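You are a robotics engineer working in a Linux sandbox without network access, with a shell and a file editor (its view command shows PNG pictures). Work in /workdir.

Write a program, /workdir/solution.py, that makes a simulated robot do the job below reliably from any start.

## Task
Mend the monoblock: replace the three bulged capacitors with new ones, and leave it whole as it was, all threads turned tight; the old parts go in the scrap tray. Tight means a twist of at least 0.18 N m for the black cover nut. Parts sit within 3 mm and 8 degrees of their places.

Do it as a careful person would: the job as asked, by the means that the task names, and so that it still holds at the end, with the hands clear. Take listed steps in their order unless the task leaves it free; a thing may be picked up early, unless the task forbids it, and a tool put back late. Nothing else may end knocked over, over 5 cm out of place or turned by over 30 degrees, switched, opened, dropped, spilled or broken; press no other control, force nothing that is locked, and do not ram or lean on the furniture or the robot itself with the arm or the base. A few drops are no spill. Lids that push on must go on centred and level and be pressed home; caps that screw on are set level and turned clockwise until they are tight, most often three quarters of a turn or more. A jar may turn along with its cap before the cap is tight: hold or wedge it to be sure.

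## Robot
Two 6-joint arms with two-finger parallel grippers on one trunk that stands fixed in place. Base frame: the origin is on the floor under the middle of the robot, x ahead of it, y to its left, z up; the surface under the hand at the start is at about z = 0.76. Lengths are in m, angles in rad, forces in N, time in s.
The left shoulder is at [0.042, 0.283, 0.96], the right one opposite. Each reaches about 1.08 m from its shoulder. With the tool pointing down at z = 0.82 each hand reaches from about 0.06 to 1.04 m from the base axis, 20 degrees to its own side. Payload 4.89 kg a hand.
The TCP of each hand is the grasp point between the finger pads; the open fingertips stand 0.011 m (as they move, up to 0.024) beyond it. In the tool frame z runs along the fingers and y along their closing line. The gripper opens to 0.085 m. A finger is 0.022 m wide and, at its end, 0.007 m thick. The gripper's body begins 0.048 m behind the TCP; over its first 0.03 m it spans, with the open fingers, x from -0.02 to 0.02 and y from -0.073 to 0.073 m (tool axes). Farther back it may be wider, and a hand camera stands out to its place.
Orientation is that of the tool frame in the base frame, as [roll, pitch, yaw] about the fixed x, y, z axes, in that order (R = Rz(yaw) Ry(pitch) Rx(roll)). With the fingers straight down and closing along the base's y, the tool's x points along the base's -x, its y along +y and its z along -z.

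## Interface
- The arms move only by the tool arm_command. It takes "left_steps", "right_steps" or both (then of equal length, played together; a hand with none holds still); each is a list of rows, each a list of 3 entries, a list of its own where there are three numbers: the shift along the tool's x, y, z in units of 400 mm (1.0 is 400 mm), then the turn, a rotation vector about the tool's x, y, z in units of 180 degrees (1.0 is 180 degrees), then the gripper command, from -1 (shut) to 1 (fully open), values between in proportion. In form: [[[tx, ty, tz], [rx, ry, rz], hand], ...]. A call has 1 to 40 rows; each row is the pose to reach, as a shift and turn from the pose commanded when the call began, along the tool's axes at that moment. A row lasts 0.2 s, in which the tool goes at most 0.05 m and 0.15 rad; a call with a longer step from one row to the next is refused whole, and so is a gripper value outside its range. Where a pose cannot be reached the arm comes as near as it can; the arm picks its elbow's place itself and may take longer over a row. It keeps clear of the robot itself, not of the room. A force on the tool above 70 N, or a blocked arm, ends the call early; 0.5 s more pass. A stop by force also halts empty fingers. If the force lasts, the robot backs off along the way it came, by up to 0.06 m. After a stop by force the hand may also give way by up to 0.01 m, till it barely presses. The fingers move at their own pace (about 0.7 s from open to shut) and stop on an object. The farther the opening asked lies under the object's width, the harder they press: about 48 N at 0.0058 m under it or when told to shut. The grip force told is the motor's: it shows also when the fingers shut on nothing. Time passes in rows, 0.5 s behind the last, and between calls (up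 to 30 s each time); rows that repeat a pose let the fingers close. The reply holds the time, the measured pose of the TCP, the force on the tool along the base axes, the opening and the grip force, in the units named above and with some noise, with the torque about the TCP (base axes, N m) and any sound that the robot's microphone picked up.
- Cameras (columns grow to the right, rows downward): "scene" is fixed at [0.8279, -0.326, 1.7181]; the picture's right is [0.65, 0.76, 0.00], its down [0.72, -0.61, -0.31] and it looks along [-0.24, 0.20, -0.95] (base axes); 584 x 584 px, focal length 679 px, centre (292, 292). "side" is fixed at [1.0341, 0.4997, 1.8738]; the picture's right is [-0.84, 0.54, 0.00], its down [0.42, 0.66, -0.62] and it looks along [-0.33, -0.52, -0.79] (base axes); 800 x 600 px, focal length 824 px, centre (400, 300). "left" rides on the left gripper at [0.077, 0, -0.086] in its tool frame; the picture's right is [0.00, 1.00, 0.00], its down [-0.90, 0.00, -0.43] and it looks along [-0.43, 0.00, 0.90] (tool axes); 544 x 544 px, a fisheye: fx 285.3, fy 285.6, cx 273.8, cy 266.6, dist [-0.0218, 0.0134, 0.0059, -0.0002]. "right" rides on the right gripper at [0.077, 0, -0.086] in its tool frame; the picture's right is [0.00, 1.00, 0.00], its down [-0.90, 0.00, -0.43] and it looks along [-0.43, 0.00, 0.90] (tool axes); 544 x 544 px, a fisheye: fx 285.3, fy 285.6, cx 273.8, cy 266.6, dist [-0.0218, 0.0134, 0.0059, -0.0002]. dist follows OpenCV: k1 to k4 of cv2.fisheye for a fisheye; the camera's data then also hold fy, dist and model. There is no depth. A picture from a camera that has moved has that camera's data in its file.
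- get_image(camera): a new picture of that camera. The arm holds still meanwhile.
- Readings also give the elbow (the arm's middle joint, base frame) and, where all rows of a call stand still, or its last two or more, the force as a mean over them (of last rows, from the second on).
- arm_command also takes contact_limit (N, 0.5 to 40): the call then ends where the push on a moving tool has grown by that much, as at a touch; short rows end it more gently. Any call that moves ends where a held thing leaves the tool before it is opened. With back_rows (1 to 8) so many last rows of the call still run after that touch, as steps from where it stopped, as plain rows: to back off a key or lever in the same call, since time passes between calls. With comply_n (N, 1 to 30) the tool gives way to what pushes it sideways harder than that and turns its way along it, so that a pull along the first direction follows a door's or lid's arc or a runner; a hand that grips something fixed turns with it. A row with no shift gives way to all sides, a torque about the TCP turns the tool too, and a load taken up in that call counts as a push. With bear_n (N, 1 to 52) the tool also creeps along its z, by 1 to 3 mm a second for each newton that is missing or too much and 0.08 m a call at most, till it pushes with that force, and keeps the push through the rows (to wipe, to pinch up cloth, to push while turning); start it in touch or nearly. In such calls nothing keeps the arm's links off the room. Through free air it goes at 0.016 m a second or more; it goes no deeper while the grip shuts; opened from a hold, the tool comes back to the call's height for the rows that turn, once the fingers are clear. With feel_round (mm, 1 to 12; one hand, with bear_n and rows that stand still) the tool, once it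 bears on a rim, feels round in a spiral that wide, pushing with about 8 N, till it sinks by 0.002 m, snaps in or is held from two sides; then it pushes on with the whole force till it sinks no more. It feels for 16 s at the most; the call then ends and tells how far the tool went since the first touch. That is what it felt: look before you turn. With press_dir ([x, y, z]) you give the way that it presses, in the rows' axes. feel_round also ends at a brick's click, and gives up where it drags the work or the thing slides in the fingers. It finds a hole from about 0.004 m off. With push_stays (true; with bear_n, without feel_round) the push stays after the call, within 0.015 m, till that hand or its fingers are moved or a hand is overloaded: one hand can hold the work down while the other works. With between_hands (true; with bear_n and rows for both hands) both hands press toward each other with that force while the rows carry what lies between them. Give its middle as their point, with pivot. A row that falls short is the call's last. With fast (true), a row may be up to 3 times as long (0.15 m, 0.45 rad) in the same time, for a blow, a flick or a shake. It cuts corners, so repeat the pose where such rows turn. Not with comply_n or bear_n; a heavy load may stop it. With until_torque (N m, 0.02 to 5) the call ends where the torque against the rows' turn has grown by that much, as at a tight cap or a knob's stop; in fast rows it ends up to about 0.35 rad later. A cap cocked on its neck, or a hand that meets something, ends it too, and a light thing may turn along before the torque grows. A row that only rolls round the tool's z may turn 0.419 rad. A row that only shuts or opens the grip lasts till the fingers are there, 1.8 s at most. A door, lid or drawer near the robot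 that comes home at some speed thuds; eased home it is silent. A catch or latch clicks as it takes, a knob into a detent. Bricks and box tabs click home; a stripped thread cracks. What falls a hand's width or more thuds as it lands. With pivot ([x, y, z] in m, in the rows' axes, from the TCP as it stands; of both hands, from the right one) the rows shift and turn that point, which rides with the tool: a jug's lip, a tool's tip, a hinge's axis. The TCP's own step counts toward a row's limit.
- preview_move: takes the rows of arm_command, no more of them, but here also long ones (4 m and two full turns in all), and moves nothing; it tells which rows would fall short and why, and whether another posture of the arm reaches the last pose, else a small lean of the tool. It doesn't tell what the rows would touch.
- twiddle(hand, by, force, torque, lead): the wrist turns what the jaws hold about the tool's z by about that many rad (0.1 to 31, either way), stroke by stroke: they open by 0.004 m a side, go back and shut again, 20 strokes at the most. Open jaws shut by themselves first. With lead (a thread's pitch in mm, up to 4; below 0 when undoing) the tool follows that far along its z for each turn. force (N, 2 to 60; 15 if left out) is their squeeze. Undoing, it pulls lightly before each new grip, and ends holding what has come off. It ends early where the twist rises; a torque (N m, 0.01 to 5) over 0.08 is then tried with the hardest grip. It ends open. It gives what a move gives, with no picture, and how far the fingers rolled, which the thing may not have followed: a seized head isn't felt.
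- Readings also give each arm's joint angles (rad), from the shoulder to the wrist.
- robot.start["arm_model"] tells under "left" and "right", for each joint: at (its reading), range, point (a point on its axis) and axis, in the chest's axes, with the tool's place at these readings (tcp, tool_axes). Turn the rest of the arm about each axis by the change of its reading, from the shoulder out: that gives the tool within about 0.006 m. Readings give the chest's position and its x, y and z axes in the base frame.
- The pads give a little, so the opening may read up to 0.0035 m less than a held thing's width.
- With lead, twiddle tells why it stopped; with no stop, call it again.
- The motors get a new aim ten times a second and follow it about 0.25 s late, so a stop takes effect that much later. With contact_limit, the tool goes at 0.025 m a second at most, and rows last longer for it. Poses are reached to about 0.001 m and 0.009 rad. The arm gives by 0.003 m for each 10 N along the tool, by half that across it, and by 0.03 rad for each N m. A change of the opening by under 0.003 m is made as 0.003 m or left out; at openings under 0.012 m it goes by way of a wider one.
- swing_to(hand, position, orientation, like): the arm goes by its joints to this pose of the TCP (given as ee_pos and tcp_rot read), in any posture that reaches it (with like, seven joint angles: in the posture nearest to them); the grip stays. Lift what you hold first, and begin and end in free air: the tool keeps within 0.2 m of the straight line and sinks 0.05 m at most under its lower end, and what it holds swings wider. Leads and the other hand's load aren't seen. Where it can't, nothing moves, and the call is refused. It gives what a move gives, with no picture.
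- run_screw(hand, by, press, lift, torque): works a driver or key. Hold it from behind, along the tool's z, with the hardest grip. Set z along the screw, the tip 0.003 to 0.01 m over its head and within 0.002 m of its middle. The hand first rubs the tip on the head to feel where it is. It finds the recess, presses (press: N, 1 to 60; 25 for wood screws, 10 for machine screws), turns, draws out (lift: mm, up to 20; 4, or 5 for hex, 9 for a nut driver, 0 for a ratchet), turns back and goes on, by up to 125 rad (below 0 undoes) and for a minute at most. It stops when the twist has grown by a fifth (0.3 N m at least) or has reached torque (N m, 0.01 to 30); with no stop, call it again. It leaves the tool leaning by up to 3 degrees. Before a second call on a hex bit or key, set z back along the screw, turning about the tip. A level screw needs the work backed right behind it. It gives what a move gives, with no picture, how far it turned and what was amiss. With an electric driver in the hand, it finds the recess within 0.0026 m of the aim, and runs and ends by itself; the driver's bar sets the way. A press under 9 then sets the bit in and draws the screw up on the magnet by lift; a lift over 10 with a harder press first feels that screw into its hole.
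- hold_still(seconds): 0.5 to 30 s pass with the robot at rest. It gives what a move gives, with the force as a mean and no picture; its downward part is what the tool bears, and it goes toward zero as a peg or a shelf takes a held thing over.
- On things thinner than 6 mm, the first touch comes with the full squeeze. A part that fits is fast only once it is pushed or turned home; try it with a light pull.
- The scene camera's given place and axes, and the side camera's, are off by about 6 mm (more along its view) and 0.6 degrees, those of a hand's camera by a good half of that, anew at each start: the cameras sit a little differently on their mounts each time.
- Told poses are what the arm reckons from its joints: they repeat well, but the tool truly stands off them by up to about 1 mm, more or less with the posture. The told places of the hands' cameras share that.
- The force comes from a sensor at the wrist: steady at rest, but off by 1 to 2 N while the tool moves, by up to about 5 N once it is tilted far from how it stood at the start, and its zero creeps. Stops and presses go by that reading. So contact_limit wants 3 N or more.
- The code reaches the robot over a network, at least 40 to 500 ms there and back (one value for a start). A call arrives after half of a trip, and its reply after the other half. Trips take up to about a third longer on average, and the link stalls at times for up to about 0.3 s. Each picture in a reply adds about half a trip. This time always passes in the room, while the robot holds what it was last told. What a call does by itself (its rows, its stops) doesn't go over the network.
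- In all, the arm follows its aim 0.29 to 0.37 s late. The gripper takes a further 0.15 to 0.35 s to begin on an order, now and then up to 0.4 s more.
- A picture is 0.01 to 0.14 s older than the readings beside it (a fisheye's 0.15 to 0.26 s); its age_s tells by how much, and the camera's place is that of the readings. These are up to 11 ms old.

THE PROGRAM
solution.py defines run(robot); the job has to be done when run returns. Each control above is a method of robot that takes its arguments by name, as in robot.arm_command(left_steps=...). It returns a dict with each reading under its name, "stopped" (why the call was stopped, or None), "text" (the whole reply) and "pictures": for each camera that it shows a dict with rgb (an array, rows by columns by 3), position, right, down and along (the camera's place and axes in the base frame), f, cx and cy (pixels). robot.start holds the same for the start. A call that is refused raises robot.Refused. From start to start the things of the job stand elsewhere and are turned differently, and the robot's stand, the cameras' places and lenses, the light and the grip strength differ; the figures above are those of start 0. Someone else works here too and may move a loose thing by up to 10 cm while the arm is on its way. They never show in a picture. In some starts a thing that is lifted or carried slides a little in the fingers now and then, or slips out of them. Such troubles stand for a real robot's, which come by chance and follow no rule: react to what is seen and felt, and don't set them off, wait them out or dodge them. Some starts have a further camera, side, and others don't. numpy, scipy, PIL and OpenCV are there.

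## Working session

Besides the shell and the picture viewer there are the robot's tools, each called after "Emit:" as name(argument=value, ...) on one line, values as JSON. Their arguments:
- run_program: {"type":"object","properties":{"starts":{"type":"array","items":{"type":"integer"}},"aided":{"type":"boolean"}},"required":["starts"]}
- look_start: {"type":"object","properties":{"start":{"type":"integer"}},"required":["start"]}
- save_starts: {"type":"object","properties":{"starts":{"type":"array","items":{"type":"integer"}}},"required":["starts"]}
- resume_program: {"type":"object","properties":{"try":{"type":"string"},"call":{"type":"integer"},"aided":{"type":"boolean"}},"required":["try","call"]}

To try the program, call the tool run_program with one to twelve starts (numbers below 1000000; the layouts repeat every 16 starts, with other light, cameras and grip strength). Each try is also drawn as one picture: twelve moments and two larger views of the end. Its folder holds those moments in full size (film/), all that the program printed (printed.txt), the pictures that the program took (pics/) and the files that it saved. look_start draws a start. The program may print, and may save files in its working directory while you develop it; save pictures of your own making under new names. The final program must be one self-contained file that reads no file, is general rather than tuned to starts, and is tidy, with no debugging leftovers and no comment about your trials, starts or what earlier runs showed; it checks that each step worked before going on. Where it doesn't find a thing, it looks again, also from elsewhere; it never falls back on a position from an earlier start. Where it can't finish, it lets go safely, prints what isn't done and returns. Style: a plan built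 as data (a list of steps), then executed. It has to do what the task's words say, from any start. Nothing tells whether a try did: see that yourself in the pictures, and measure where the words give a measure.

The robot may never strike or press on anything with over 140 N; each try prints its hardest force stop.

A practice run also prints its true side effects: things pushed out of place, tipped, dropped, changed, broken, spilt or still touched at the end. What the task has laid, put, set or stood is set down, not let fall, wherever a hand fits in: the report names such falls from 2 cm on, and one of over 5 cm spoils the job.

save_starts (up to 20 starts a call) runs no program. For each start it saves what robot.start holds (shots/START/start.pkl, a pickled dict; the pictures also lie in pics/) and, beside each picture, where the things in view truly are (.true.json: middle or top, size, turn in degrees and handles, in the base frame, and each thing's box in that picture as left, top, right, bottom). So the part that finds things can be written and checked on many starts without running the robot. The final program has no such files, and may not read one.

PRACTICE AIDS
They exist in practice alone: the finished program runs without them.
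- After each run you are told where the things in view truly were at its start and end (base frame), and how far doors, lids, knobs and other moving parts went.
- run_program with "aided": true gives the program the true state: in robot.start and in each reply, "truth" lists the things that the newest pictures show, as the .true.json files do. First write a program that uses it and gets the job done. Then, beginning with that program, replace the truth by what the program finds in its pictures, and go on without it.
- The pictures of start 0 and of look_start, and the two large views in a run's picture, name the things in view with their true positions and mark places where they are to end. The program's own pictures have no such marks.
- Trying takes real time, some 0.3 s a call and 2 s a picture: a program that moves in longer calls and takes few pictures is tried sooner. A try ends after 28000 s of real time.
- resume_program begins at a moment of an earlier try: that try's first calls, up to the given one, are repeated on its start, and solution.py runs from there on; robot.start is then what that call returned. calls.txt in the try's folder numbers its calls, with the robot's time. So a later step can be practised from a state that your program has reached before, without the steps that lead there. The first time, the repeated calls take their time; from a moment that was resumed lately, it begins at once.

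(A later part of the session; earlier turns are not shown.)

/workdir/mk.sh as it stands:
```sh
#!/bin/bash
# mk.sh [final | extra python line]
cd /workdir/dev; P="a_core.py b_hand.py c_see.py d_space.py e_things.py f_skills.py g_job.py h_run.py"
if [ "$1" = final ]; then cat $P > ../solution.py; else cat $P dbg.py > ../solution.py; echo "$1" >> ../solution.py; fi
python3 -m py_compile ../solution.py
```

```bash
cd /workdir && sed -n 290,530p dev/g_job.py
```

```text
            raise Trouble("a cover nut does not come off")
        self.clear_away(nut)

    def start_thread(self, nut):
        """Sets a nut level on its stud and turns it till the thread has taken. Keeps hold of it."""
        hand, tilt, half = self.nut_work(nut)
        self.find_monoblock(hand, carry(nut.seat, UP * nut.clear_height), 0.045)
        self.fetch([hand], nut, *nut.grasps([tilt]))
        for attempt in range(5):
            top = self.chassis.frame @ nut.seat @ pose(UP * nut.clear_height)
            yaw = yaw_of(self.nut_pose(hand, nut, top, tilt, half) @ hand.hold)
            top = flat_pose(*top[:3, 3] + vec(self.dice.normal(0, 0.0004 * attempt, 2), 0), yaw)
            if self.sight(self.cover, self.bring(hand, top, 0.025)) is None:
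                self.find_monoblock(hand, carry(nut.seat, UP * nut.clear_height), 0.06)
                continue
            if abs(self.lower(hand, top)) < 0.004:
                self.wind(hand, nut, -2 * half)
                if hand.holds_fast():
                    hand.held, nut.mounted, nut.frame = None, True, flat_pose(*(hand.now @ hand.hold)[:3, 3])
                    self.regrip(hand, nut, 2 * half)
                    return hand, half
            hand.shift(UP * 0.015)
        raise Trouble("a cover nut does not take its thread")

    def tighten(self, hand, nut, free):
        """Turns on little by little, reading the twist at rest, till it is good or the fingers slip at one that will do."""
        twists = [0.0]
        for _ in range(26):
            self.wind(hand, nut, -0.06 if twists[-1] < 0.7 * TIGHT else -0.035, rest=2)
            twists.append(hand.twist - free)
            if np.mean(twists[-2:]) > TIGHT:
                return True
        return np.convolve(twists[:-6], np.ones(3) / 3).max() > 0.2

    def screw_on(self, nut):
        hand, half = self.grip_nut(nut, -1) if nut.mounted else self.start_thread(nut)
        start = yaw_of(hand.aim)

        def back():
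            return self.regrip(hand, nut, (start - yaw_of(hand.aim) + 0.2) % (2 * np.pi) - 0.2)

        for _ in range(int(70 / (2 * half))):
            if self.wind(hand, nut, -2 * half, until_torque=0.12) and self.tighten(hand, nut, back()):
                hand.grip(nut.width + 0.011)
                hand.slide(backed(hand.aim, 0.025), 0.014)
                if self.backed_off(nut) > 0.003:
                    raise Trouble("a cover nut binds above the cover")
                return
            back()
        raise Trouble("a cover nut does not get tight")

    # ---- bulged capacitors

    def pull(self, hand, cap):
        """Pulls a capacitor out of its socket while the other hand holds the chassis down."""
        holder = self.other(hand)
        self.find_monoblock(hand, carry(cap.seat, -UP * Cap.HALF), 0.06)
        rests, levers = self.chassis.rests(cap.seat[1, 3])
        clear = self.room.leeway(holder, pose(UP * 0.004) @ rests, 0.0) > 0.003
        rests, levers = pose(UP * 0.012) @ rests[clear], np.minimum(levers[clear], 1.0)
        holding = [np.vstack([arm_balls(holder, t, 0.0) for t in (shifted(rest, -UP * 0.012), rest, backed(rest, HOVER))]) for rest in rests]
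        grasps, costs = cap.top_grasps()
        tools, opening = cap.frame @ grasps, Cap.width + 0.012
        costs += 0.4 * tools[:, 1, 0] * np.sign(holder.chain.base[1]) - 2 * tools[:, 1, 2] * np.sign(holder.chain.base[1])
        costs += 0.2 * self.dice.random(len(costs)) + 10 * (self.room.leeway(hand, tools, opening, [cap], 0.025) < 0.003)
        pairs = []
        for k in np.argsort(costs)[:min(16, (costs < 5).sum())]:
            pulling = np.vstack([arm_balls(hand, shifted(tools[k], UP * z), Cap.width) for z in (0, 0.022)])
            gaps = np.array([ball_gap(balls, pulling) for balls in holding])
            pairs += [(30 * min(gap, 0.018) + lever, grasps[k], rest) for gap, lever, rest in zip(gaps, levers, rests) if gap > 0.005]
        if not pairs:
            raise Trouble("the two hands find no room at a bulged capacitor")
        _, grasp, rest = max(pairs, key=lambda pair: pair[0])
        self.hover(hand, cap, grasp, opening)
        self.take_hold(hand, cap, grasp)
        holder.opening = 0.0
        self.go(holder, backed(rest, HOVER), alone=False)
        try:
            holder.slide(rest, 0.014)
            holder.press(32)
            self.lift(hand, cap, 0.022, limit=40, step=0.002)
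        finally:
            holder.play([rest] + straight(rest, backed(rest, HOVER), 0.014))

    def discard(self, hand, contents):
        """Sets the held capacitor down in the tray, away from its contents, so that it topples across the tray."""
        spots = grid(np.linspace(-0.048, 0.048, 13), (0, -0.012, 0.012), [0.004])
        ways = [Cap.resting(yaw, hand.hold) for yaw in (QUARTER, -QUARTER, 0, np.pi)]
        room = np.minimum(cdist(spots, contents).min(1, initial=1), 0.04)
        costs = (np.abs(spots[:, 1]) / 2 - room - np.abs(spots[:, 0]) / 10)[:, None] + (0, 0, 0.02, 0.02)
        if not self.set_down(hand, self.tray.frame @ spread(ways, spots), costs.ravel(), base=self.tray):
            raise Trouble("there is no free place in the scrap tray")

    def scrap(self, cap):
        hand = self.fitter
        for _ in range(3):
            contents = self.tray.contents(self.locate(hand, self.tray, rise=0.07))
            grown, self.tray.filled = len(contents) - self.tray.filled, len(contents)
            if not cap.mounted:
                if grown > 35:
                    cap.frame = None
                    return
                self.locate(hand, cap, outside=[self.tray])
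                cap.mounted = np.linalg.norm(cap.middle() - (self.chassis.frame @ cap.seat)[:3, 3]) < 0.004
            if cap.mounted:
                self.pull(hand, cap)
            elif way := self.choose([hand], cap, *cap.grasps()) or self.choose([hand], cap, *cap.top_grasps()):
                self.pick(cap, *way)
            else:
                break
            self.discard(hand, contents)
        raise Trouble("a bulged capacitor is not in the scrap tray")

    # ---- new capacitors

    def examine(self):
        """Looks closely at the next new capacitor. Returns it, and whether it stands with its stripe showing."""
        if not self.loose or min(cap.tries for cap in self.loose) > 6:
            self.hunt()
        if not self.loose:
            raise Trouble("no new capacitor is to be seen")
        cap = min(self.loose, key=lambda cap: (cap.tries > 3) + (not cap.standing) / 2 + apart(cap.frame, self.foams[0].frame))
        cap.tries += 4
        views = self.locate(self.fitter if self.fitter.reaches(cap.middle()) else self.nearest(cap.middle()), cap)
        cap.tries -= 3
        cap.read_ends(views, self.room)
        if outline_distance(self.board.solids()[0], cap.middle()) > -0.02:
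            self.room.map(self.views + views, self.board, self.loose)
        marked = cap.read_stripe(views, cap.frame) if cap.standing else None
        cap.frame = cap.frame if marked is None else marked
        return cap, marked is not None

    def stand(self, hand):
        """Stands the held capacitor with its pins in a foam strip's slot; tells whether that could be done."""
        view = self.check_hold(hand)
        view.usable[:] = 1
        if (marked := hand.held.read_stripe([view], view.tool @ hand.hold)) is not None:
            hand.hold = inverse(view.tool) @ marked
        elif hand.hold[2, 2] < 0.9:
            return False
        for foam in self.foams:
            frames = foam.berths()
            if self.set_down(hand, frames, self.crowding(frames, np.zeros((1, 3)), 0.12), base=foam, clear=Cap.PINS):
                return True
        return False

    def lay_out(self, hand):
        """Lays the held capacitor on the board where the fitter can take it at a slant."""
        rim, slant = heading(np.arange(8) * np.pi / 4) * 0.03, cap_grasp(0.0, 0.91, 1, 0, 0)
        spots = self.room.free_spots(rim, "blue", [0.0], 0.004)
        costs = self.crowding(spots, rim, 0.03) + np.linalg.norm(spots[:, :3, 3] - self.foams[0].middle(), axis=1)
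        frames = spread([Cap.resting(yaw, hand.hold) for yaw in np.arange(12) * np.pi / 6], spots[:, :3, 3])

        def handy(frame):
            return self.room.leeway(self.fitter, cap_frame(frame[:3, 3], frame[:3, 2]) @ slant, 0.04)[0] > 0.005

        if not self.set_down(hand, frames, np.repeat(costs, 12) + 0.02 * self.dice.random(len(frames)), handy):
            raise Trouble("there is no free place for a new capacitor")

    def move_on(self, cap):
        """Brings a new capacitor a step nearer to standing in the foam."""
        hands = [self.fitter, self.other(self.fitter)]

        def stands(hand, grasp):
            frames = np.concatenate([foam.berths() for foam in self.foams])
            return any(True for _ in self.berths(hand, inverse(grasp), Cap.width + 0.016, frames, np.zeros(len(frames))))

        if cap.misses < 2 and (way := self.choose(hands, cap, *cap.slanted_grasps(), stands, 0.0015)):
            self.pick(cap, *way)
            if not self.stand(way[0]):
                self.lay_out(way[0])
        elif way := self.choose(hands, cap, *cap.grasps()) or self.choose(hands, cap, *cap.grasps(), least=-0.003):
            self.pick(cap, *way)
            self.lay_out(way[0])
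        else:
            cap.tries += 3
            raise Trouble("a new capacitor lies where the hands cannot take it")

    def plug_in(self, hand, cap):
        """Feels the held capacitor's pins into their socket and pushes it home."""
        for force in (30, 30, 38, 45):
            seat = self.bring_to_seat(hand, 0.024)
            if self.lower(hand, seat, Cap.PINS) < Cap.PINS + 0.003:
                hand.feel_round(force, 3)
                if hand.heard("snap") or hand.load_above(seat) < 0.002 and hand.holds_fast():
                    self.release(hand, seat)
                    cap.mounted = True
                    return
            hand.shift(UP * 0.015)
        raise Trouble("a new capacitor does not go into its socket")

    def fit_new(self, y):
        hand, top = self.fitter, (ROW, y, CIRCUIT + 2 * Cap.HALF)
        for _ in range(8):
            if cap := next((cap for cap in self.spares if cap.mounted and cap.seat[1, 3] == y), None):
                frame, match = cap.refit(self.find_monoblock(hand, top, 0.06), cap.frame)
                if match > GOOD_MATCH and np.linalg.norm(frame[:3, 3] - cap.middle()) < 0.0025:
                    return
                cap.mounted = False
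                raise Trouble("a new capacitor does not sit home")
            cap, marked = self.examine()
            if marked:
                cap.seat = self.chassis.socket(self.find_monoblock(hand, top, 0.06), y)
                seat = self.chassis.frame @ cap.seat
                if way := self.choose([hand], cap, *cap.top_grasps(), lambda hand, grasp: self.room.leeway(
                        hand, seat @ grasp, Cap.width + 0.012, [cap])[0] > 0.002):
                    self.pick(cap, *way)
                    self.plug_in(hand, cap)
                    continue
            self.move_on(cap)
        raise Trouble("no new capacitor could be brought to its socket")

    # ---- after trouble

    def let_go(self):
        """Brings both hands into free air, empty."""
        for hand in self.hands:
            if not hand.held and self.room.clearance([hand.now], hand.balls())[0] < 0.02:
                hand.relax()
                hand.grip(min(hand.width + 0.008, 0.085))
                hand.slide(hand.chain.within_reach(backed(hand.aim, 0.03)), 0.005, contact_limit=15)
        for hand in self.hands:
            if hand.held in self.bulged:
                self.discard(hand, self.tray.contents(self.locate(hand, self.tray, rise=0.07)))
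            elif hand.held in self.spares:
                if not self.stand(hand):
                    self.lay_out(hand)
            elif hand.held:
                self.put_aside(hand)

    def set_down_anywhere(self):
        for hand in self.hands:
            if hand.held:
                hand.feel(-UP * 0.25)
                self.release(hand, hand.now @ hand.hold)

    def withdraw(self):
        for hand in self.hands:
            self.park(hand)
```

```bash
cd /workdir && ./mk.sh "DROP=0.3" && tail -2 solution.py && df -h /workdir | tail -1 && du -sh runs
```

```text
    print('LEFT', len(steps), 't', job.link.last['t'])
DROP=0.3
/dev/vda        252G   11G   71G  14% /
9.3G	runs
```

Emit:
run_program(starts=[0,7,17,18,19,20,21,22,24,25,27,28], aided=true)

```text
start 0: the program ran to its end; ended at 1363 s after 818 calls; force stops 0; side effects: none; picture: runs/021_start0/film.png
truly, at the start (base frame, m): finned cover middle [0.738, -0.01, 0.835], turned -90.0 degrees; new capacitor middle [0.645, -0.253, 0.784], turned 47.0 degrees; new capacitor middle [0.845, -0.19, 0.778], turned -49.0 degrees; new capacitor middle [0.646, -0.162, 0.784], turned 46.0 degrees; black cover nut middle [0.738, 0.073, 0.855], turned -90.0 degrees; black cover nut middle [0.738, -0.093, 0.855], turned -90.0 degrees; scrap tray top [0.723, -0.342, 0.776], turned -90.0 degrees; scrap tray middle [0.723, -0.342, 0.784], turned -90.0 degrees; monoblock chassis middle [0.738, -0.007, 0.813], turned -90.0 degrees; teal job board middle [0.708, -0.03, 0.772], turned -90.0 degrees; cross screwdriver middle [0.94, 0.19, 0.775], turned -6.0 degrees; flat screwdriver middle [0.95, 0.135, 0.775], turned 5.0 degrees; sponge middle [0.9, -0.32, 0.776]; steel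 parts dish middle [0.92, 0.37, 0.781], turned -90.0 degrees; pliers middle [0.94, 0.042, 0.768], turned -10.0 degrees; insulating tape middle [0.89, -0.05, 0.769], turned -90.0 degrees
truly, at the end (base frame, m): finned cover middle [0.738, -0.011, 0.835], turned -90.0 degrees; new capacitor middle [0.761, 0.031, 0.805], turned -90.0 degrees; new capacitor middle [0.761, -0.053, 0.806], turned -90.0 degrees; new capacitor middle [0.761, -0.011, 0.805], turned -90.0 degrees; black cover nut middle [0.739, 0.072, 0.855], turned 78.0 degrees; black cover nut middle [0.739, -0.094, 0.855], turned 97.0 degrees; bulged capacitor middle [0.768, -0.365, 0.789], turned -178.0 degrees; bulged capacitor middle [0.683, -0.339, 0.789], turned 1.0 degrees; bulged capacitor middle [0.729, -0.318, 0.789], turned -180.0 degrees; scrap tray top [0.723, -0.342, 0.776], turned -90.0 degrees; scrap tray middle [0.723, -0.342, 0.784], turned -90.0 degrees
pull a bulged capacitor and scrap it: the bulged capacitor slipped out of the fingers
fit a new capacitor: the new capacitor slipped out of the fingers
LEFT 0 t 1362.9

start 7: the program ran to its end; ended at 1935 s after 966 calls; force stops 0; side effects: none; picture: runs/021_start7/film.png
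truly, at the start (base frame, m): finned cover middle [0.838, -0.01, 0.835], turned -90.0 degrees; new capacitor middle [0.723, -0.184, 0.785], turned 25.0 degrees; new capacitor middle [0.946, 0.009, 0.772], turned -159.0 degrees; new capacitor middle [0.781, -0.145, 0.785], turned -30.0 degrees; black cover nut middle [0.838, 0.073, 0.855], turned -90.0 degrees; black cover nut middle [0.838, -0.093, 0.855], turned -90.0 degrees; scrap tray top [0.769, -0.316, 0.776], turned -88.0 degrees; monoblock chassis middle [0.838, -0.007, 0.813], turned -90.0 degrees; teal job board middle [0.808, -0.03, 0.772], turned -90.0 degrees; scrap tray middle [0.769, -0.316, 0.784], turned -88.0 degrees
truly, at the end (base frame, m): clamp bar middle [0.823, -0.014, 0.801], turned -74.0 degrees; finned cover middle [0.814, -0.19, 0.837], turned -127.0 degrees; new capacitor middle [0.86, -0.053, 0.807], turned -90.0 degrees; new capacitor middle [0.86, -0.01, 0.805], turned -90.0 degrees; new capacitor middle [0.86, 0.032, 0.806], turned -90.0 degrees; black cover nut middle [0.718, 0.12, 0.779], turned -57.0 degrees; black cover nut middle [0.719, -0.089, 0.779], turned -79.0 degrees; bulged capacitor middle [0.799, -0.335, 0.789], turned -173.0 degrees; bulged capacitor middle [0.713, -0.298, 0.789], turned -177.0 degrees; bulged capacitor middle [0.749, -0.291, 0.789], turned -177.0 degrees; scrap tray top [0.769, -0.316, 0.776], turned -87.0 degrees; scrap tray middle [0.769, -0.316, 0.784], turned -87.0 degrees; block battery middle [0.97, -0.152, 0.768], turned -80.0 degrees; teal job board middle [0.808, -0.03, 0.772], turned -90.0 degrees; monoblock chassis middle [0.838, -0.007, 0.813], turned -90.0 degrees; sponge middle [1.0, -0.32, 0.776]
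unscrew a cover nut: the cover nut slipped out of the fingers
lift off the hold-down bar: the hold-down bar slipped out of the fingers
fit a new capacitor: the new capacitor slipped out of the fingers
fit a new capacitor: the new capacitor slipped out of the fingers
fit a new capacitor: the new capacitor slipped out of the fingers
put the cover back: the cover slipped out of the fingers
put the cover back: the cover slipped out of the fingers
put the cover back: there is no free place for the cover
let go: there is no free place for the cover
let go: there is no free place for the cover
let go: there is no free place for the cover
put the cover back: there is no free place for the cover
let go: there is no free place for the cover
let go: there is no free place for the cover
let go: there is no free place for the cover
put the cover back: there is no free place for the cover
let go: there is no free place for the cover
let go: there is no free place for the cover
let go: there is no free place for the cover
put the cover back: there is no free place for the cover
let go: there is no free place for the cover
let go: there is no free place for the cover
let go: there is no free place for the cover
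LEFT 4 t 1934.4

start 17: the program ran to its end; ended at 1692 s after 1052 calls; force stops 0; side effects: none; picture: runs/021_start17/film.png
truly, at the start (base frame, m): finned cover middle [0.738, -0.06, 0.835], turned -90.0 degrees; new capacitor middle [0.641, -0.3, 0.784], turned 63.0 degrees; new capacitor middle [0.84, -0.197, 0.772], turned -6.0 degrees; new capacitor middle [0.644, 0.015, 0.784], turned 39.0 degrees; black cover nut middle [0.738, 0.023, 0.855], turned -90.0 degrees; black cover nut middle [0.738, -0.143, 0.855], turned -90.0 degrees; scrap tray top [0.723, -0.392, 0.776], turned -90.0 degrees; scrap tray middle [0.723, -0.392, 0.784], turned -90.0 degrees; monoblock chassis middle [0.738, -0.057, 0.813], turned -90.0 degrees; teal job board middle [0.708, -0.08, 0.772], turned -90.0 degrees; block battery middle [0.87, -0.201, 0.768], turned -81.0 degrees
truly, at the end (base frame, m): finned cover middle [0.739, -0.06, 0.835], turned -91.0 degrees; new capacitor middle [0.761, -0.102, 0.806], turned -91.0 degrees; new capacitor middle [0.762, -0.018, 0.806], turned -91.0 degrees; new capacitor middle [0.762, -0.06, 0.806], turned -91.0 degrees; black cover nut middle [0.74, 0.023, 0.855], turned 76.0 degrees; black cover nut middle [0.739, -0.143, 0.855], turned 92.0 degrees; bulged capacitor middle [0.683, -0.371, 0.789], turned -179.0 degrees; bulged capacitor middle [0.768, -0.39, 0.789], turned 16.0 degrees; bulged capacitor middle [0.729, -0.418, 0.789], turned 180.0 degrees; scrap tray top [0.723, -0.392, 0.776], turned -90.0 degrees; scrap tray middle [0.723, -0.392, 0.784], turned -90.0 degrees
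unscrew a cover nut: the cover nut slipped out of the fingers
lift off the cover: the cover slipped out of the fingers
pull a bulged capacitor and scrap it: what the fingers bear on gives way
fit a new capacitor: the new capacitor slipped out of the fingers
fit a new capacitor: the new capacitor slipped out of the fingers
LEFT 0 t 1692.3

start 18: the program ran to its end; ended at 2177 s after 1070 calls; force stops 0; side effects: none; picture: runs/021_start18/film.png
truly, at the start (base frame, m): finned cover middle [0.838, -0.01, 0.835], turned -90.0 degrees; new capacitor middle [0.824, -0.142, 0.784], turned 87.0 degrees; new capacitor middle [0.736, -0.165, 0.784], turned -55.0 degrees; new capacitor middle [0.946, 0.022, 0.772], turned 31.0 degrees; black cover nut middle [0.838, 0.073, 0.855], turned -90.0 degrees; black cover nut middle [0.838, -0.093, 0.855], turned -90.0 degrees; scrap tray top [0.825, -0.326, 0.776], turned 70.0 degrees; scrap tray middle [0.825, -0.326, 0.784], turned 70.0 degrees
truly, at the end (base frame, m): finned cover middle [0.838, -0.012, 0.835], turned -90.0 degrees; new capacitor middle [0.86, 0.031, 0.805], turned -90.0 degrees; new capacitor middle [0.86, -0.053, 0.805], turned -90.0 degrees; new capacitor middle [0.86, -0.011, 0.805], turned -90.0 degrees; black cover nut middle [0.838, 0.072, 0.855], turned 168.0 degrees; black cover nut middle [0.838, -0.094, 0.855], turned 48.0 degrees; bulged capacitor middle [0.816, -0.322, 0.789], turned -111.0 degrees; bulged capacitor middle [0.867, -0.341, 0.789], turned -110.0 degrees; bulged capacitor middle [0.773, -0.335, 0.789], turned -19.0 degrees; scrap tray top [0.825, -0.327, 0.776], turned 70.0 degrees; scrap tray middle [0.825, -0.327, 0.784], turned 70.0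 degrees
unscrew a cover nut: the cover nut slipped out of the fingers
unscrew a cover nut: the cover nut slipped out of the fingers
lift off the cover: the cover slipped out of the fingers
lift off the hold-down bar: the hold-down bar slipped out of the fingers
pull a bulged capacitor and scrap it: the bulged capacitor slipped out of the fingers
fit a new capacitor: the new capacitor slipped out of the fingers
fit a new capacitor: the new capacitor slipped out of the fingers
fit a new capacitor: the new capacitor slipped out of the fingers
LEFT 0 t 2176.9

start 19: the program ran to its end; ended at 1781 s after 893 calls; force stops 0; side effects: none; picture: runs/021_start19/film.png
truly, at the start (base frame, m): finned cover middle [0.788, -0.01, 0.835], turned -90.0 degrees; new capacitor middle [0.73, -0.142, 0.785], turned 73.0 degrees; new capacitor middle [0.673, -0.082, 0.785], turned 21.0 degrees; new capacitor middle [0.691, -0.247, 0.785], turned -57.0 degrees; black cover nut middle [0.788, 0.073, 0.855], turned -90.0 degrees; black cover nut middle [0.788, -0.093, 0.855], turned -90.0 degrees; scrap tray top [0.773, -0.342, 0.776], turned -90.0 degrees; monoblock chassis middle [0.788, -0.007, 0.813], turned -90.0 degrees; teal job board middle [0.758, -0.03, 0.772], turned -90.0 degrees; scrap tray middle [0.773, -0.342, 0.784], turned -90.0 degrees; cross screwdriver middle [0.99, 0.19, 0.775], turned -6.0 degrees; flat screwdriver middle [1.0, 0.135, 0.775], turned 5.0 degrees; pliers middle [0.99, 0.042, 0.768], turned -10.0 degrees
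truly, at the end (base frame, m): finned cover middle [0.789, -0.009, 0.835], turned -90.0 degrees; new capacitor middle [0.811, 0.033, 0.805], turned -90.0 degrees; new capacitor middle [0.811, -0.009, 0.805], turned -90.0 degrees; new capacitor middle [0.811, -0.051, 0.807], turned -90.0 degrees; black cover nut middle [0.789, 0.074, 0.855], turned 91.0 degrees; black cover nut middle [0.789, -0.092, 0.855], turned 83.0 degrees; bulged capacitor middle [0.822, -0.322, 0.789], turned 169.0 degrees; bulged capacitor middle [0.725, -0.356, 0.789], turned 154.0 degrees; bulged capacitor middle [0.776, -0.339, 0.789], turned 180.0 degrees; scrap tray top [0.773, -0.342, 0.776], turned -90.0 degrees; scrap tray middle [0.773, -0.342, 0.784], turned -90.0 degrees
pull a bulged capacitor and scrap it: the bulged capacitor slipped out of the fingers
fit a new capacitor: the new capacitor slipped out of the fingers
fit a new capacitor: the new capacitor slipped out of the fingers
screw a cover nut tight: the cover nut slipped out of the fingers
LEFT 0 t 1780.9

start 20: the program ran to its end; ended at 1910 s after 967 calls; force stops 0; side effects: none; picture: runs/021_start20/film.png
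truly, at the start (base frame, m): finned cover middle [0.838, -0.01, 0.835], turned -90.0 degrees; new capacitor middle [0.732, -0.107, 0.784], turned 112.0 degrees; new capacitor middle [0.709, -0.171, 0.784], turned 89.0 degrees; new capacitor middle [0.899, -0.144, 0.784], turned 29.0 degrees; black cover nut middle [0.838, 0.073, 0.855], turned -90.0 degrees; black cover nut middle [0.838, -0.093, 0.855], turned -90.0 degrees; scrap tray top [0.823, -0.342, 0.776], turned -90.0 degrees; scrap tray middle [0.823, -0.342, 0.784], turned -90.0 degrees
truly, at the end (base frame, m): clamp bar middle [0.863, -0.011, 0.834], turned -91.0 degrees; finned cover middle [0.834, -0.248, 0.826], turned -130.0 degrees; new capacitor middle [0.862, -0.053, 0.805], turned -91.0 degrees; new capacitor middle [0.863, 0.031, 0.805], turned -91.0 degrees; new capacitor middle [0.863, -0.011, 0.806], turned -91.0 degrees; black cover nut middle [0.719, 0.12, 0.779], turned -56.0 degrees; black cover nut middle [0.724, -0.024, 0.779], turned -153.0 degrees; bulged capacitor middle [0.872, -0.363, 0.789], turned 166.0 degrees; bulged capacitor middle [0.786, -0.321, 0.788], turned -170.0 degrees; scrap tray top [0.823, -0.343, 0.776], turned -90.0 degrees; scrap tray middle [0.823, -0.343, 0.784], turned -90.0 degrees; block battery middle [0.97, -0.152, 0.768], turned -80.0 degrees; sponge middle [1.0, -0.32, 0.776]; teal job board middle [0.809, -0.03, 0.772], turned -90.0 degrees; block battery middle [1.029, -0.172, 0.768], turned -110.0 degrees; monoblock chassis middle [0.841, -0.007, 0.813], turned -91.0 degrees
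unscrew a cover nut: the cover nut slipped out of the fingers
pull a bulged capacitor and scrap it: what the fingers bear on gives way
pull a bulged capacitor and scrap it: what the fingers bear on gives way
pull a bulged capacitor and scrap it: what the fingers bear on gives way
pull a bulged capacitor and scrap it: what the fingers bear on gives way
fit a new capacitor: the new capacitor slipped out of the fingers
fit a new capacitor: the new capacitor slipped out of the fingers
put the cover back: the cover slipped out of the fingers
put the cover back: there is no free place for the cover
let go: there is no free place for the cover
let go: there is no free place for the cover
let go: there is no free place for the cover
let go: the cover slipped out of the fingers
put the cover back: there is no free place for the cover
let go: there is no free place for the cover
let go: there is no free place for the cover
let go: there is no free place for the cover
put the cover back: there is no free place for the cover
let go: there is no free place for the cover
let go: there is no free place for the cover
let go: there is no free place for the cover
put the cover back: there is no free place for the cover
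let go: there is no free place for the cover
let go: there is no free place for the cover
let go: there is no free place for the cover
put the cover back: there is no free place for the cover
let go: there is no free place for the cover
let go: there is no free place for the cover
let go: there is no free place for the cover
LEFT 4 t 1909.4

start 21: the program did not end by itself; ended at 49 s after 38 calls; force stops 0; side effects: none; picture: runs/021_start21/film.png
truly, at the start (base frame, m): finned cover middle [0.788, -0.06, 0.835], turned -90.0 degrees; new capacitor middle [0.765, -0.199, 0.784], turned 46.0 degrees; new capacitor middle [0.7, -0.312, 0.784], turned 103.0 degrees; new capacitor middle [0.844, -0.225, 0.784], turned 112.0 degrees; black cover nut middle [0.788, 0.023, 0.855], turned -90.0 degrees; black cover nut middle [0.788, -0.143, 0.855], turned -90.0 degrees; scrap tray top [0.773, -0.392, 0.776], turned -90.0 degrees; scrap tray middle [0.773, -0.392, 0.784], turned -90.0 degrees; teal job board middle [0.758, -0.08, 0.772], turned -90.0 degrees; monoblock chassis middle [0.788, -0.057, 0.813], turned -90.0 degrees
truly, at the end (base frame, m): finned cover middle [0.788, -0.06, 0.835], turned -90.0 degrees; new capacitor middle [0.765, -0.199, 0.784], turned 46.0 degrees; new capacitor middle [0.7, -0.312, 0.784], turned 103.0 degrees; new capacitor middle [0.844, -0.225, 0.784], turned 112.0 degrees; black cover nut middle [0.788, 0.023, 0.855], turned -90.0 degrees; black cover nut middle [0.788, -0.143, 0.855], turned -90.0 degrees; scrap tray top [0.773, -0.392, 0.776], turned -90.0 degrees; scrap tray middle [0.773, -0.392, 0.784], turned -90.0 degrees; sponge middle [0.95, -0.37, 0.776]; block battery middle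 [0.92, -0.201, 0.768], turned -80.0 degrees; yellow wiping cloth middle [0.99, -0.559, 0.761], its own corners [[0.899, -0.501, 0.761], [0.901, -0.505, 0.763], [1.06, -0.482, 0.762], [1.059, -0.481, 0.761]], 52% lying open; block battery middle [0.979, -0.221, 0.768], turned -110.0 degrees; teal job board middle [0.758, -0.08, 0.772], turned -90.0 degrees; monoblock chassis middle [0.788, -0.057, 0.813], turned -90.0 degrees; old relay board middle [1.08, -0.39, 0.766], turned -99.0 degrees; insulating tape middle [0.94, -0.1, 0.769], turned -90.0 degrees

start 22: the program ran to its end; ended at 1614 s after 914 calls; force stops 0; side effects: none; picture: runs/021_start22/film.png
truly, at the start (base frame, m): finned cover middle [0.738, -0.01, 0.835], turned -90.0 degrees; new capacitor middle [0.633, -0.151, 0.784], turned -80.0 degrees; new capacitor middle [0.636, -0.23, 0.784], turned 5.0 degrees; new capacitor middle [0.629, 0.007, 0.784], turned 45.0 degrees; black cover nut middle [0.738, 0.073, 0.855], turned -90.0 degrees; black cover nut middle [0.738, -0.093, 0.855], turned -90.0 degrees; scrap tray top [0.746, -0.342, 0.776], turned -64.0 degrees; scrap tray middle [0.746, -0.342, 0.784], turned -64.0 degrees; monoblock chassis middle [0.738, -0.007, 0.813], turned -90.0 degrees; sponge middle [0.9, -0.32, 0.776]; teal job board middle [0.708, -0.03, 0.772], turned -90.0 degrees; cross screwdriver middle [0.94, 0.19, 0.775], turned -6.0 degrees; flat screwdriver middle [0.95, 0.135, 0.775], turned 5.0 degrees; block battery middle [0.87, -0.152, 0.768], turned -80.0 degrees; steel parts dish middle [0.92, 0.37, 0.781], turned -90.0 degrees; yellow wiping cloth middle [0.94, -0.509, 0.761], its own corners [[0.849, -0.451, 0.761], [0.85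, -0.455, 0.763], [1.01, -0.433, 0.762], [1.009, -0.431, 0.761]], 52% lying open
truly, at the end (base frame, m): finned cover middle [0.74, -0.011, 0.835], turned -90.0 degrees; new capacitor middle [0.761, 0.032, 0.805], turned -90.0 degrees; new capacitor middle [0.761, -0.011, 0.805], turned -90.0 degrees; new capacitor middle [0.761, -0.052, 0.805], turned -90.0 degrees; black cover nut middle [0.739, 0.072, 0.855], turned 13.0 degrees; black cover nut middle [0.739, -0.094, 0.855], turned 104.0 degrees; bulged capacitor middle [0.693, -0.343, 0.789], turned -157.0 degrees; bulged capacitor middle [0.775, -0.324, 0.789], turned -154.0 degrees; bulged capacitor middle [0.749, -0.369, 0.789], turned -155.0 degrees; scrap tray top [0.747, -0.342, 0.776], turned -64.0 degrees; scrap tray middle [0.747, -0.342, 0.784], turned -64.0 degrees
pull a bulged capacitor and scrap it: the bulged capacitor slipped out of the fingers
fit a new capacitor: the new capacitor slipped out of the fingers
screw a cover nut tight: the cover nut slipped out of the fingers
LEFT 0 t 1613.6

start 24: the program ran to its end; ended at 758 s after 407 calls; force stops 0; side effects: ca old1 was dropped, not set down; picture: runs/021_start24/film.png
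truly, at the start (base frame, m): finned cover middle [0.788, -0.06, 0.835], turned -90.0 degrees; new capacitor middle [0.711, -0.192, 0.784], turned 91.0 degrees; new capacitor middle [0.896, -0.021, 0.772], turned -106.0 degrees; new capacitor middle [0.696, -0.273, 0.785], turned 13.0 degrees; black cover nut middle [0.788, 0.023, 0.855], turned -90.0 degrees; black cover nut middle [0.788, -0.143, 0.855], turned -90.0 degrees; scrap tray top [0.773, -0.392, 0.776], turned -90.0 degrees; scrap tray middle [0.773, -0.392, 0.784], turned -90.0 degrees
truly, at the end (base frame, m): clamp bar middle [0.747, 0.1, 0.78], turned 180.0 degrees; finned cover middle [0.748, 0.211, 0.805], turned -180.0 degrees; new capacitor middle [0.711, -0.191, 0.785], turned 91.0 degrees; new capacitor middle [0.896, -0.021, 0.772], turned -106.0 degrees; new capacitor middle [0.696, -0.273, 0.785], turned 13.0 degrees; black cover nut middle [0.668, 0.071, 0.779], turned -43.0 degrees; black cover nut middle [0.667, -0.111, 0.779], turned -152.0 degrees; bulged capacitor middle [0.725, -0.418, 0.789], turned 179.0 degrees; bulged capacitor middle [0.983, -0.176, 0.772], turned -62.0 degrees; bulged capacitor middle [0.81, -0.102, 0.806], turned -90.0 degrees; scrap tray top [0.773, -0.392, 0.776], turned -90.0 degrees; monoblock chassis middle [0.788, -0.057, 0.813], turned -90.0 degrees; block battery middle [0.92, -0.201, 0.768], turned -80.0 degrees; teal job board middle [0.758, -0.08, 0.772], turned -90.0 degrees; insulating tape middle [0.948, -0.097, 0.769], turned -90.0 degrees; block battery middle [0.98, -0.222, 0.768], turned -110.0 degrees
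unscrew a cover nut: the cover nut slipped out of the fingers
pull a bulged capacitor and scrap it: the bulged capacitor slipped out of the fingers
pull a bulged capacitor and scrap it: the bulged capacitor is not to be seen
pull a bulged capacitor and scrap it: the bulged capacitor is not to be seen
pull a bulged capacitor and scrap it: the bulged capacitor is not to be seen
pull a bulged capacitor and scrap it: the bulged capacitor is not to be seen
pull a bulged capacitor and scrap it: the bulged capacitor is not to be seen
LEFT 10 t 757.3

start 25: the program ran to its end; ended at 616 s after 376 calls; force stops 0; side effects: none; picture: runs/021_start25/film.png
truly, at the start (base frame, m): finned cover middle [0.688, -0.06, 0.835], turned -90.0 degrees; new capacitor middle [0.767, -0.328, 0.785], turned 175.0 degrees; new capacitor middle [0.793, -0.14, 0.772], turned 122.0 degrees; new capacitor middle [0.678, -0.29, 0.784], turned -17.0 degrees; black cover nut middle [0.688, 0.023, 0.855], turned -90.0 degrees; black cover nut middle [0.688, -0.143, 0.855], turned -90.0 degrees; scrap tray top [0.647, -0.373, 0.776], turned -91.0 degrees; scrap tray middle [0.647, -0.373, 0.784], turned -91.0 degrees; monoblock chassis middle [0.688, -0.057, 0.813], turned -90.0 degrees; sponge middle [0.85, -0.37, 0.776]; teal job board middle [0.658, -0.08, 0.772], turned -90.0 degrees; yellow wiping cloth middle [0.89, -0.559, 0.761], its own corners [[0.799, -0.501, 0.761], [0.8, -0.505, 0.763], [0.96, -0.483, 0.762], [0.959, -0.481, 0.761]], 52% lying open; block battery middle [0.82, -0.202, 0.768], turned -80.0 degrees
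truly, at the end (base frame, m): clamp bar middle [0.693, 0.002, 0.827], turned -129.0 degrees; finned cover middle [0.667, 0.17, 0.805], turned 0.0 degrees; new capacitor middle [0.767, -0.327, 0.785], turned 175.0 degrees; new capacitor middle [0.793, -0.14, 0.772], turned 122.0 degrees; new capacitor middle [0.678, -0.29, 0.784], turned -17.0 degrees; black cover nut middle [0.577, 0.05, 0.779], turned -5.0 degrees; black cover nut middle [0.568, -0.19, 0.779], turned -62.0 degrees; bulged capacitor middle [0.71, -0.018, 0.806], turned -90.0 degrees; bulged capacitor middle [0.71, -0.06, 0.806], turned -90.0 degrees; bulged capacitor middle [0.71, -0.102, 0.806], turned -90.0 degrees; scrap tray top [0.647, -0.373, 0.776], turned -91.0 degrees; monoblock chassis middle [0.688, -0.056, 0.813], turned -90.0 degrees; teal job board middle [0.658, -0.08, 0.772], turned -90.0 degrees; insulating tape middle [0.84, -0.1, 0.769], turned -90.0 degrees; pliers middle [0.89, -0.008, 0.768], turned -10.0 degrees; block battery middle [0.82, -0.202, 0.768], turned -80.0 degrees
unscrew a cover nut: the cover nut slipped out of the fingers
unscrew a cover nut: the cover nut slipped out of the fingers
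lift off the hold-down bar: the hold-down bar slipped out of the fingers
pull a bulged capacitor and scrap it: something is in the fingers' way to the bulged capacitor
pull a bulged capacitor and scrap it: something is in the fingers' way to the bulged capacitor
pull a bulged capacitor and scrap it: something is in the fingers' way to the bulged capacitor
pull a bulged capacitor and scrap it: something is in the fingers' way to the bulged capacitor
pull a bulged capacitor and scrap it: something is in the fingers' way to the bulged capacitor
pull a bulged capacitor and scrap it: something is in the fingers' way to the bulged capacitor
LEFT 11 t 616.2

start 27: the program ran to its end; ended at 406 s after 269 calls; force stops 0; side effects: none; picture: runs/021_start27/film.png
truly, at the start (base frame, m): finned cover middle [0.888, -0.11, 0.835], turned -90.0 degrees; new capacitor middle [0.986, -0.2, 0.778], turned -106.0 degrees; new capacitor middle [0.779, -0.14, 0.784], turned -10.0 degrees; new capacitor middle [0.787, -0.297, 0.784], turned 14.0 degrees; black cover nut middle [0.888, -0.027, 0.855], turned -90.0 degrees; black cover nut middle [0.888, -0.193, 0.855], turned -90.0 degrees; scrap tray top [0.873, -0.442, 0.776], turned -90.0 degrees; scrap tray middle [0.873, -0.442, 0.784], turned -90.0 degrees; teal job board middle [0.858, -0.13, 0.772], turned -90.0 degrees
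truly, at the end (base frame, m): finned cover middle [0.888, -0.11, 0.835], turned -90.0 degrees; new capacitor middle [0.986, -0.2, 0.778], turned -106.0 degrees; new capacitor middle [0.78, -0.14, 0.785], turned -10.0 degrees; new capacitor middle [0.787, -0.296, 0.785], turned 14.0 degrees; black cover nut middle [0.888, -0.027, 0.855], turned -90.0 degrees; black cover nut middle [0.879, -0.275, 0.784], turned -128.0 degrees; scrap tray top [0.873, -0.442, 0.776], turned -90.0 degrees; monoblock chassis middle [0.888, -0.106, 0.813], turned -90.0 degrees; teal job board middle [0.858, -0.13, 0.772], turned -90.0 degrees; insulating tape middle [1.04, -0.15, 0.769], turned -90.0 degrees; pliers middle [1.09, -0.058, 0.768], turned -10.0 degrees; block battery middle [1.02, -0.252, 0.768], turned -80.0 degrees; insulating tape middle [1.12, -0.16, 0.769], turned -90.0 degrees; flat screwdriver middle [1.1, 0.035, 0.775], turned 5.0 degrees; block battery middle [1.079, -0.272, 0.768], turned -110.0 degrees; cross screwdriver middle [1.09, 0.09, 0.775], turned -6.0 degrees
unscrew a cover nut: the cover nut slipped out of the fingers
unscrew a cover nut: the cover nut is not to be seen
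unscrew a cover nut: the cover nut is not to be seen
unscrew a cover nut: the cover nut is not to be seen
unscrew a cover nut: the cover nut is not to be seen
unscrew a cover nut: the cover nut is not to be seen
LEFT 15 t 405.3

start 28: the program ran to its end; ended at 1454 s after 906 calls; force stops 0; side effects: ca can2 on the floor; picture: runs/021_start28/film.png
truly, at the start (base frame, m): finned cover middle [0.788, -0.01, 0.835], turned -90.0 degrees; new capacitor middle [0.897, 0.027, 0.772], turned 77.0 degrees; new capacitor middle [0.661, -0.083, 0.784], turned 60.0 degrees; new capacitor middle [0.747, -0.159, 0.784], turned -63.0 degrees; black cover nut middle [0.788, 0.073, 0.855], turned -90.0 degrees; black cover nut middle [0.788, -0.093, 0.855], turned -90.0 degrees; scrap tray top [0.773, -0.342, 0.776], turned -90.0 degrees; scrap tray middle [0.773, -0.342, 0.784], turned -90.0 degrees; monoblock chassis middle [0.788, -0.007, 0.813], turned -90.0 degrees; teal job board middle [0.758, -0.03, 0.772], turned -90.0 degrees; sponge middle [0.95, -0.32, 0.776]
truly, at the end (base frame, m): clamp bar middle [0.698, 0.191, 0.78], turned -90.0 degrees; finned cover middle [0.749, 0.47, 0.793], turned -63.0 degrees; new capacitor middle [0.81, -0.01, 0.806], turned -90.0 degrees; new capacitor middle [0.811, 0.031, 0.806], turned -90.0 degrees; new capacitor middle [-0.975, -0.813, 0.013], turned -51.0 degrees; black cover nut middle [0.663, 0.118, 0.779], turned -72.0 degrees; black cover nut middle [0.669, -0.28, 0.779], turned -63.0 degrees; bulged capacitor middle [0.825, -0.341, 0.789], turned 90.0 degrees; bulged capacitor middle [0.723, -0.354, 0.789], turned 162.0 degrees; bulged capacitor middle [0.771, -0.368, 0.789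], turned -180.0 degrees; scrap tray top [0.773, -0.342, 0.776], turned -90.0 degrees; scrap tray middle [0.773, -0.342, 0.784], turned -90.0 degrees; sponge middle [0.95, -0.32, 0.776]; block battery middle [0.92, -0.152, 0.768], turned -80.0 degrees; teal job board middle [0.758, -0.03, 0.772], turned -90.0 degrees; monoblock chassis middle [0.788, -0.007, 0.813], turned -90.0 degrees
truly, parts that move: power strip switch turns from -13 (shut) to 13 (open) degrees: -13 at the start, -13 to -13 on the way, -13 at the end; top tool cabinet drawer slides from 0 (shut) to 375 (open) mm: 0 at the start, 0 to 0 on the way, 0 at the end; second tool cabinet drawer slides from 0 (shut) to 375 (open) mm: 0 at the start, 0 to 0 on the way, 0 at the end
unscrew a cover nut: the cover nut slipped out of the fingers
lift off the cover: the cover slipped out of the fingers
lift off the hold-down bar: the hold-down bar slipped out of the fingers
pull a bulged capacitor and scrap it: the bulged capacitor slipped out of the fingers
fit a new capacitor: the new capacitor slipped out of the fingers
fit a new capacitor: the new capacitor is not to be seen
fit a new capacitor: the new capacitor is not to be seen
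fit a new capacitor: no new capacitor is to be seen
fit a new capacitor: no new capacitor is to be seen
fit a new capacitor: no new capacitor is to be seen
fit a new capacitor: no new capacitor is to be seen
fit a new capacitor: no new capacitor is to be seen
LEFT 6 t 1454.3
```

```bash
cd /workdir; ls runs/021_start21 | head -50; cat runs/021_start21/printed.txt | tail -20; tail -8 runs/021_start21/log.txt | cut -c1-250; tail -5 runs/021_start21/calls.txt | cut -c1-200
```

```text
calls.txt
film
film.png
log.txt
pics
printed.txt
solution.py
state00.pkl
state01.pkl
v0001.pkl
v0002.pkl
v0003.pkl
v0004.pkl
v0007.pkl
v0009.pkl
v0011.pkl
v0013.pkl
v0015.pkl
v0017.pkl
v0019.pkl
v0021.pkl
v0024.pkl
v0026.pkl
v0028.pkl
v0030.pkl
v0032.pkl
v0034.pkl
v0036.pkl
v0038.pkl
   [31] 40.5 R n9 0.7810 -0.1568 0.9543 y1.700 F -0.3 -0.4 1.8 Tz 0.0 w 0.0851 0.1  
   [32] pic right
   [33] 43.5 R n10 0.8706 -0.0992 0.9232 y2.798 F -0.6 -1.5 0.2 Tz 0.11 w 0.0851 0.1  
   [34] pic right
   [35] 45.8 R n6 0.8248 -0.2792 0.9321 y2.700 F -0.1 -0.6 -0.6 Tz 0.0 w 0.0851 0.0  
   [36] pic right
   [37] 48.9 R n7 0.7319 -0.4108 0.9479 y2.006 F 0.8 -0.4 -0.2 Tz 0.01 w 0.0851 0.0  
   [38] pic right
34 43.6 s get_image
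35 45.8 s arm_command
36 45.9 s get_image
37 48.9 s arm_command
38 49.0 s get_image
```

```bash
cd /workdir && for s in 0 7 17 18 19 20 22 24 25 27 28; do echo "#### $s"; grep -E '^!!' runs/021_start$s/log.txt | uniq -c | cut -c1-170 | head -24; done
```

```text
#### 0
      1 !! DROPPED bulged capacitor <0.7102 -0.2314 0.9029 y30.3 z[-0.01 -0.02 -1.  ]>
      1 !! pull a bulged capacitor and scrap it: the bulged capacitor slipped out of the fingers
      1 !! DROPPED new capacitor <0.7604 -0.0108 0.8382 y90.2 z[ 0.01 -0.   -1.  ]>
      1 !! fit a new capacitor: the new capacitor slipped out of the fingers
      1 !! LEFT 0 t 1362.9
#### 7
      1 !! DROPPED cover nut <0.7742 -0.0912 0.8765 y-113.2 z[-0. -0.  1.]>
      1 !! unscrew a cover nut: the cover nut slipped out of the fingers
      1 !! DROPPED hold-down bar <0.7726 0.1221 0.8754 y-0.2 z[ 0. -0.  1.]>
      1 !! lift off the hold-down bar: the hold-down bar slipped out of the fingers
      1 !! DROPPED new capacitor <0.8082 -0.1530 0.8181 y133.1 z[ 0.84  0.44 -0.32]>
      1 !! fit a new capacitor: the new capacitor slipped out of the fingers
      1 !! DROPPED new capacitor <0.8584 -0.1357 0.8898 y90.6 z[-0. -0. -1.]>
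      2 !! fit a new capacitor: the new capacitor slipped out of the fingers
      1 !! DROPPED cover <0.8168 -0.4999 0.8170 y-89.7 z[-0.  0.  1.]>
      1 !! put the cover back: the cover slipped out of the fingers
      1 !! DROPPED cover <0.8347 -0.0921 0.8738 y-15.2 z[ 0. -0.  1.]>
      1 !! put the cover back: the cover slipped out of the fingers
      1 !! put the cover back: there is no free place for the cover
      3 !! let go: there is no free place for the cover
      1 !! put the cover back: there is no free place for the cover
      3 !! let go: there is no free place for the cover
      1 !! put the cover back: there is no free place for the cover
      3 !! let go: there is no free place for the cover
      1 !! put the cover back: there is no free place for the cover
      3 !! let go: there is no free place for the cover
      1 !! LEFT 4 t 1934.4
#### 17
      1 !! DROPPED cover nut <0.6180 0.1095 0.8211 y-89.9 z[-0.  0.  1.]>
      1 !! unscrew a cover nut: the cover nut slipped out of the fingers
      1 !! DROPPED cover <0.7262 0.0957 0.8772 y-52.8 z[-0.01 -0.    1.  ]>
      1 !! lift off the cover: the cover slipped out of the fingers
      1 !! pull a bulged capacitor and scrap it: what the fingers bear on gives way
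      1 !! fit a new capacitor: the new capacitor slipped out of the fingers
      1 !! DROPPED new capacitor <0.7611 -0.0184 0.8208 y89.9 z[ 0.01 -0.   -1.  ]>
      1 !! DROPPED new capacitor <0.7580 -0.2288 0.8906 y-95.5 z[ 0. -0. -1.]>
      1 !! fit a new capacitor: the new capacitor slipped out of the fingers
      1 !! LEFT 0 t 1692.3
#### 18
      1 !! DROPPED cover nut <0.7690 -0.0853 0.8763 y-120.7 z[-0. -0.  1.]>
      2 !! unscrew a cover nut: the cover nut slipped out of the fingers
      1 !! DROPPED cover <0.8348 -0.0962 0.8772 y-14.8 z[0.01 0.01 1.  ]>
      1 !! lift off the cover: the cover slipped out of the fingers
      1 !! DROPPED hold-down bar <0.7689 0.1322 0.8478 y89.4 z[-0.  0.  1.]>
      1 !! lift off the hold-down bar: the hold-down bar slipped out of the fingers
      1 !! DROPPED bulged capacitor <0.8595 -0.0109 0.8909 y90.2 z[-0.  0. -1.]>
      1 !! pull a bulged capacitor and scrap it: the bulged capacitor slipped out of the fingers
      2 !! fit a new capacitor: the new capacitor slipped out of the fingers
      1 !! DROPPED new capacitor <0.7385 -0.1300 0.8038 y-149.1 z[ 0.5  -0.87  0.  ]>
      1 !! fit a new capacitor: the new capacitor slipped out of the fingers
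      1 !! LEFT 0 t 2176.9
#### 19
      1 !! DROPPED bulged capacitor <0.8104 -0.0517 0.8900 y90.0 z[-0. -0. -1.]>
      1 !! pull a bulged capacitor and scrap it: the bulged capacitor slipped out of the fingers
      1 !! DROPPED new capacitor <0.6872 -0.1594 0.8049 y81.8 z[ 0.87 -0.5  -0.  ]>
      1 !! fit a new capacitor: the new capacitor slipped out of the fingers
      1 !! DROPPED new capacitor <0.7700 -0.2418 0.8211 y109.7 z[ 0.6  0.  -0.8]>
      1 !! fit a new capacitor: the new capacitor slipped out of the fingers
      1 !! DROPPED cover nut <0.6991 0.1076 0.8664 y-45.2 z[0. 0. 1.]>
      1 !! screw a cover nut tight: the cover nut slipped out of the fingers
      1 !! LEFT 0 t 1780.9
#### 20
      1 !! DROPPED cover nut <0.7185 -0.0201 0.8766 y179.9 z[-0. -0.  1.]>
      1 !! unscrew a cover nut: the cover nut slipped out of the fingers
      4 !! pull a bulged capacitor and scrap it: what the fingers bear on gives way
      1 !! DROPPED new capacitor <0.7378 -0.2489 0.8053 y-87.8 z[-0.5   0.87 -0.  ]>
      1 !! fit a new capacitor: the new capacitor slipped out of the fingers
      1 !! DROPPED new capacitor <0.7388 -0.2504 0.7904 y-36.7 z[-0.5   0.87 -0.  ]>
      1 !! DROPPED new capacitor <0.8603 -0.0870 0.8907 y89.2 z[-0.  0. -1.]>
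      1 !! fit a new capacitor: the new capacitor slipped out of the fingers
      1 !! DROPPED cover <0.8354 -0.1371 0.8727 y-23.6 z[0. 0. 1.]>
      1 !! put the cover back: the cover slipped out of the fingers
      1 !! put the cover back: there is no free place for the cover
      3 !! let go: there is no free place for the cover
      1 !! DROPPED cover <0.8308 -0.2486 0.8344 y-41.0 z[-0.03  0.09  1.  ]>
      1 !! let go: the cover slipped out of the fingers
      1 !! put the cover back: there is no free place for the cover
      3 !! let go: there is no free place for the cover
      1 !! put the cover back: there is no free place for the cover
      3 !! let go: there is no free place for the cover
      1 !! put the cover back: there is no free place for the cover
      3 !! let go: there is no free place for the cover
      1 !! put the cover back: there is no free place for the cover
      3 !! let go: there is no free place for the cover
      1 !! LEFT 4 t 1909.4
#### 22
      1 !! DROPPED bulged capacitor <0.7604 -0.0098 0.8780 y89.8 z[-0. -0. -1.]>
      1 !! pull a bulged capacitor and scrap it: the bulged capacitor slipped out of the fingers
      1 !! DROPPED new capacitor <0.6932 -0.2256 0.8218 y143.5 z[ 0.71  0.6  -0.37]>
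      1 !! fit a new capacitor: the new capacitor slipped out of the fingers
      1 !! DROPPED cover nut <0.6313 0.1149 0.8635 y-75.1 z[-0.01 -0.    1.  ]>
      1 !! screw a cover nut tight: the cover nut slipped out of the fingers
      1 !! LEFT 0 t 1613.6
#### 24
      1 !! DROPPED cover nut <0.6675 0.0708 0.7927 y-90.0 z[-0. -0.  1.]>
      1 !! unscrew a cover nut: the cover nut slipped out of the fingers
      1 !! DROPPED bulged capacitor <0.8112 -0.1965 0.8892 y52.6 z[ 0.   -0.03 -1.  ]>
      1 !! pull a bulged capacitor and scrap it: the bulged capacitor slipped out of the fingers
      5 !! pull a bulged capacitor and scrap it: the bulged capacitor is not to be seen
      1 !! LEFT 10 t 757.3
#### 25
      1 !! DROPPED cover nut <0.5669 -0.1890 0.7911 y-89.8 z[-0. -0.  1.]>
      2 !! unscrew a cover nut: the cover nut slipped out of the fingers
      1 !! DROPPED hold-down bar <0.6748 0.0977 0.8758 y-37.6 z[-0. -0.  1.]>
      1 !! lift off the hold-down bar: the hold-down bar slipped out of the fingers
      6 !! pull a bulged capacitor and scrap it: something is in the fingers' way to the bulged capacitor
      1 !! LEFT 11 t 616.2
#### 27
      1 !! DROPPED cover nut <0.8308 -0.2049 0.8758 y-105.6 z[-0.  0.  1.]>
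      1 !! unscrew a cover nut: the cover nut slipped out of the fingers
      5 !! unscrew a cover nut: the cover nut is not to be seen
      1 !! LEFT 15 t 405.3
#### 28
      1 !! DROPPED cover nut <0.6685 -0.2799 0.7920 y-90.1 z[0. 0. 1.]>
      1 !! unscrew a cover nut: the cover nut slipped out of the fingers
      1 !! DROPPED cover <0.7627 0.2152 0.8761 y-74.9 z[0. 0. 1.]>
      1 !! lift off the cover: the cover slipped out of the fingers
      1 !! DROPPED hold-down bar <0.6979 0.1906 0.7815 y0.0 z[ 0.   -0.01  1.  ]>
      1 !! lift off the hold-down bar: the hold-down bar slipped out of the fingers
      1 !! DROPPED bulged capacitor <0.7545 -0.2171 0.9007 y30.3 z[-0.01 -0.02 -1.  ]>
      1 !! pull a bulged capacitor and scrap it: the bulged capacitor slipped out of the fingers
      1 !! DROPPED new capacitor <0.7196 -0.1827 0.8390 y-75.8 z[-0.95  0.25 -0.2 ]>
      1 !! fit a new capacitor: the new capacitor slipped out of the fingers
      2 !! fit a new capacitor: the new capacitor is not to be seen
      5 !! fit a new capacitor: no new capacitor is to be seen
      1 !! LEFT 6 t 1454.3
```

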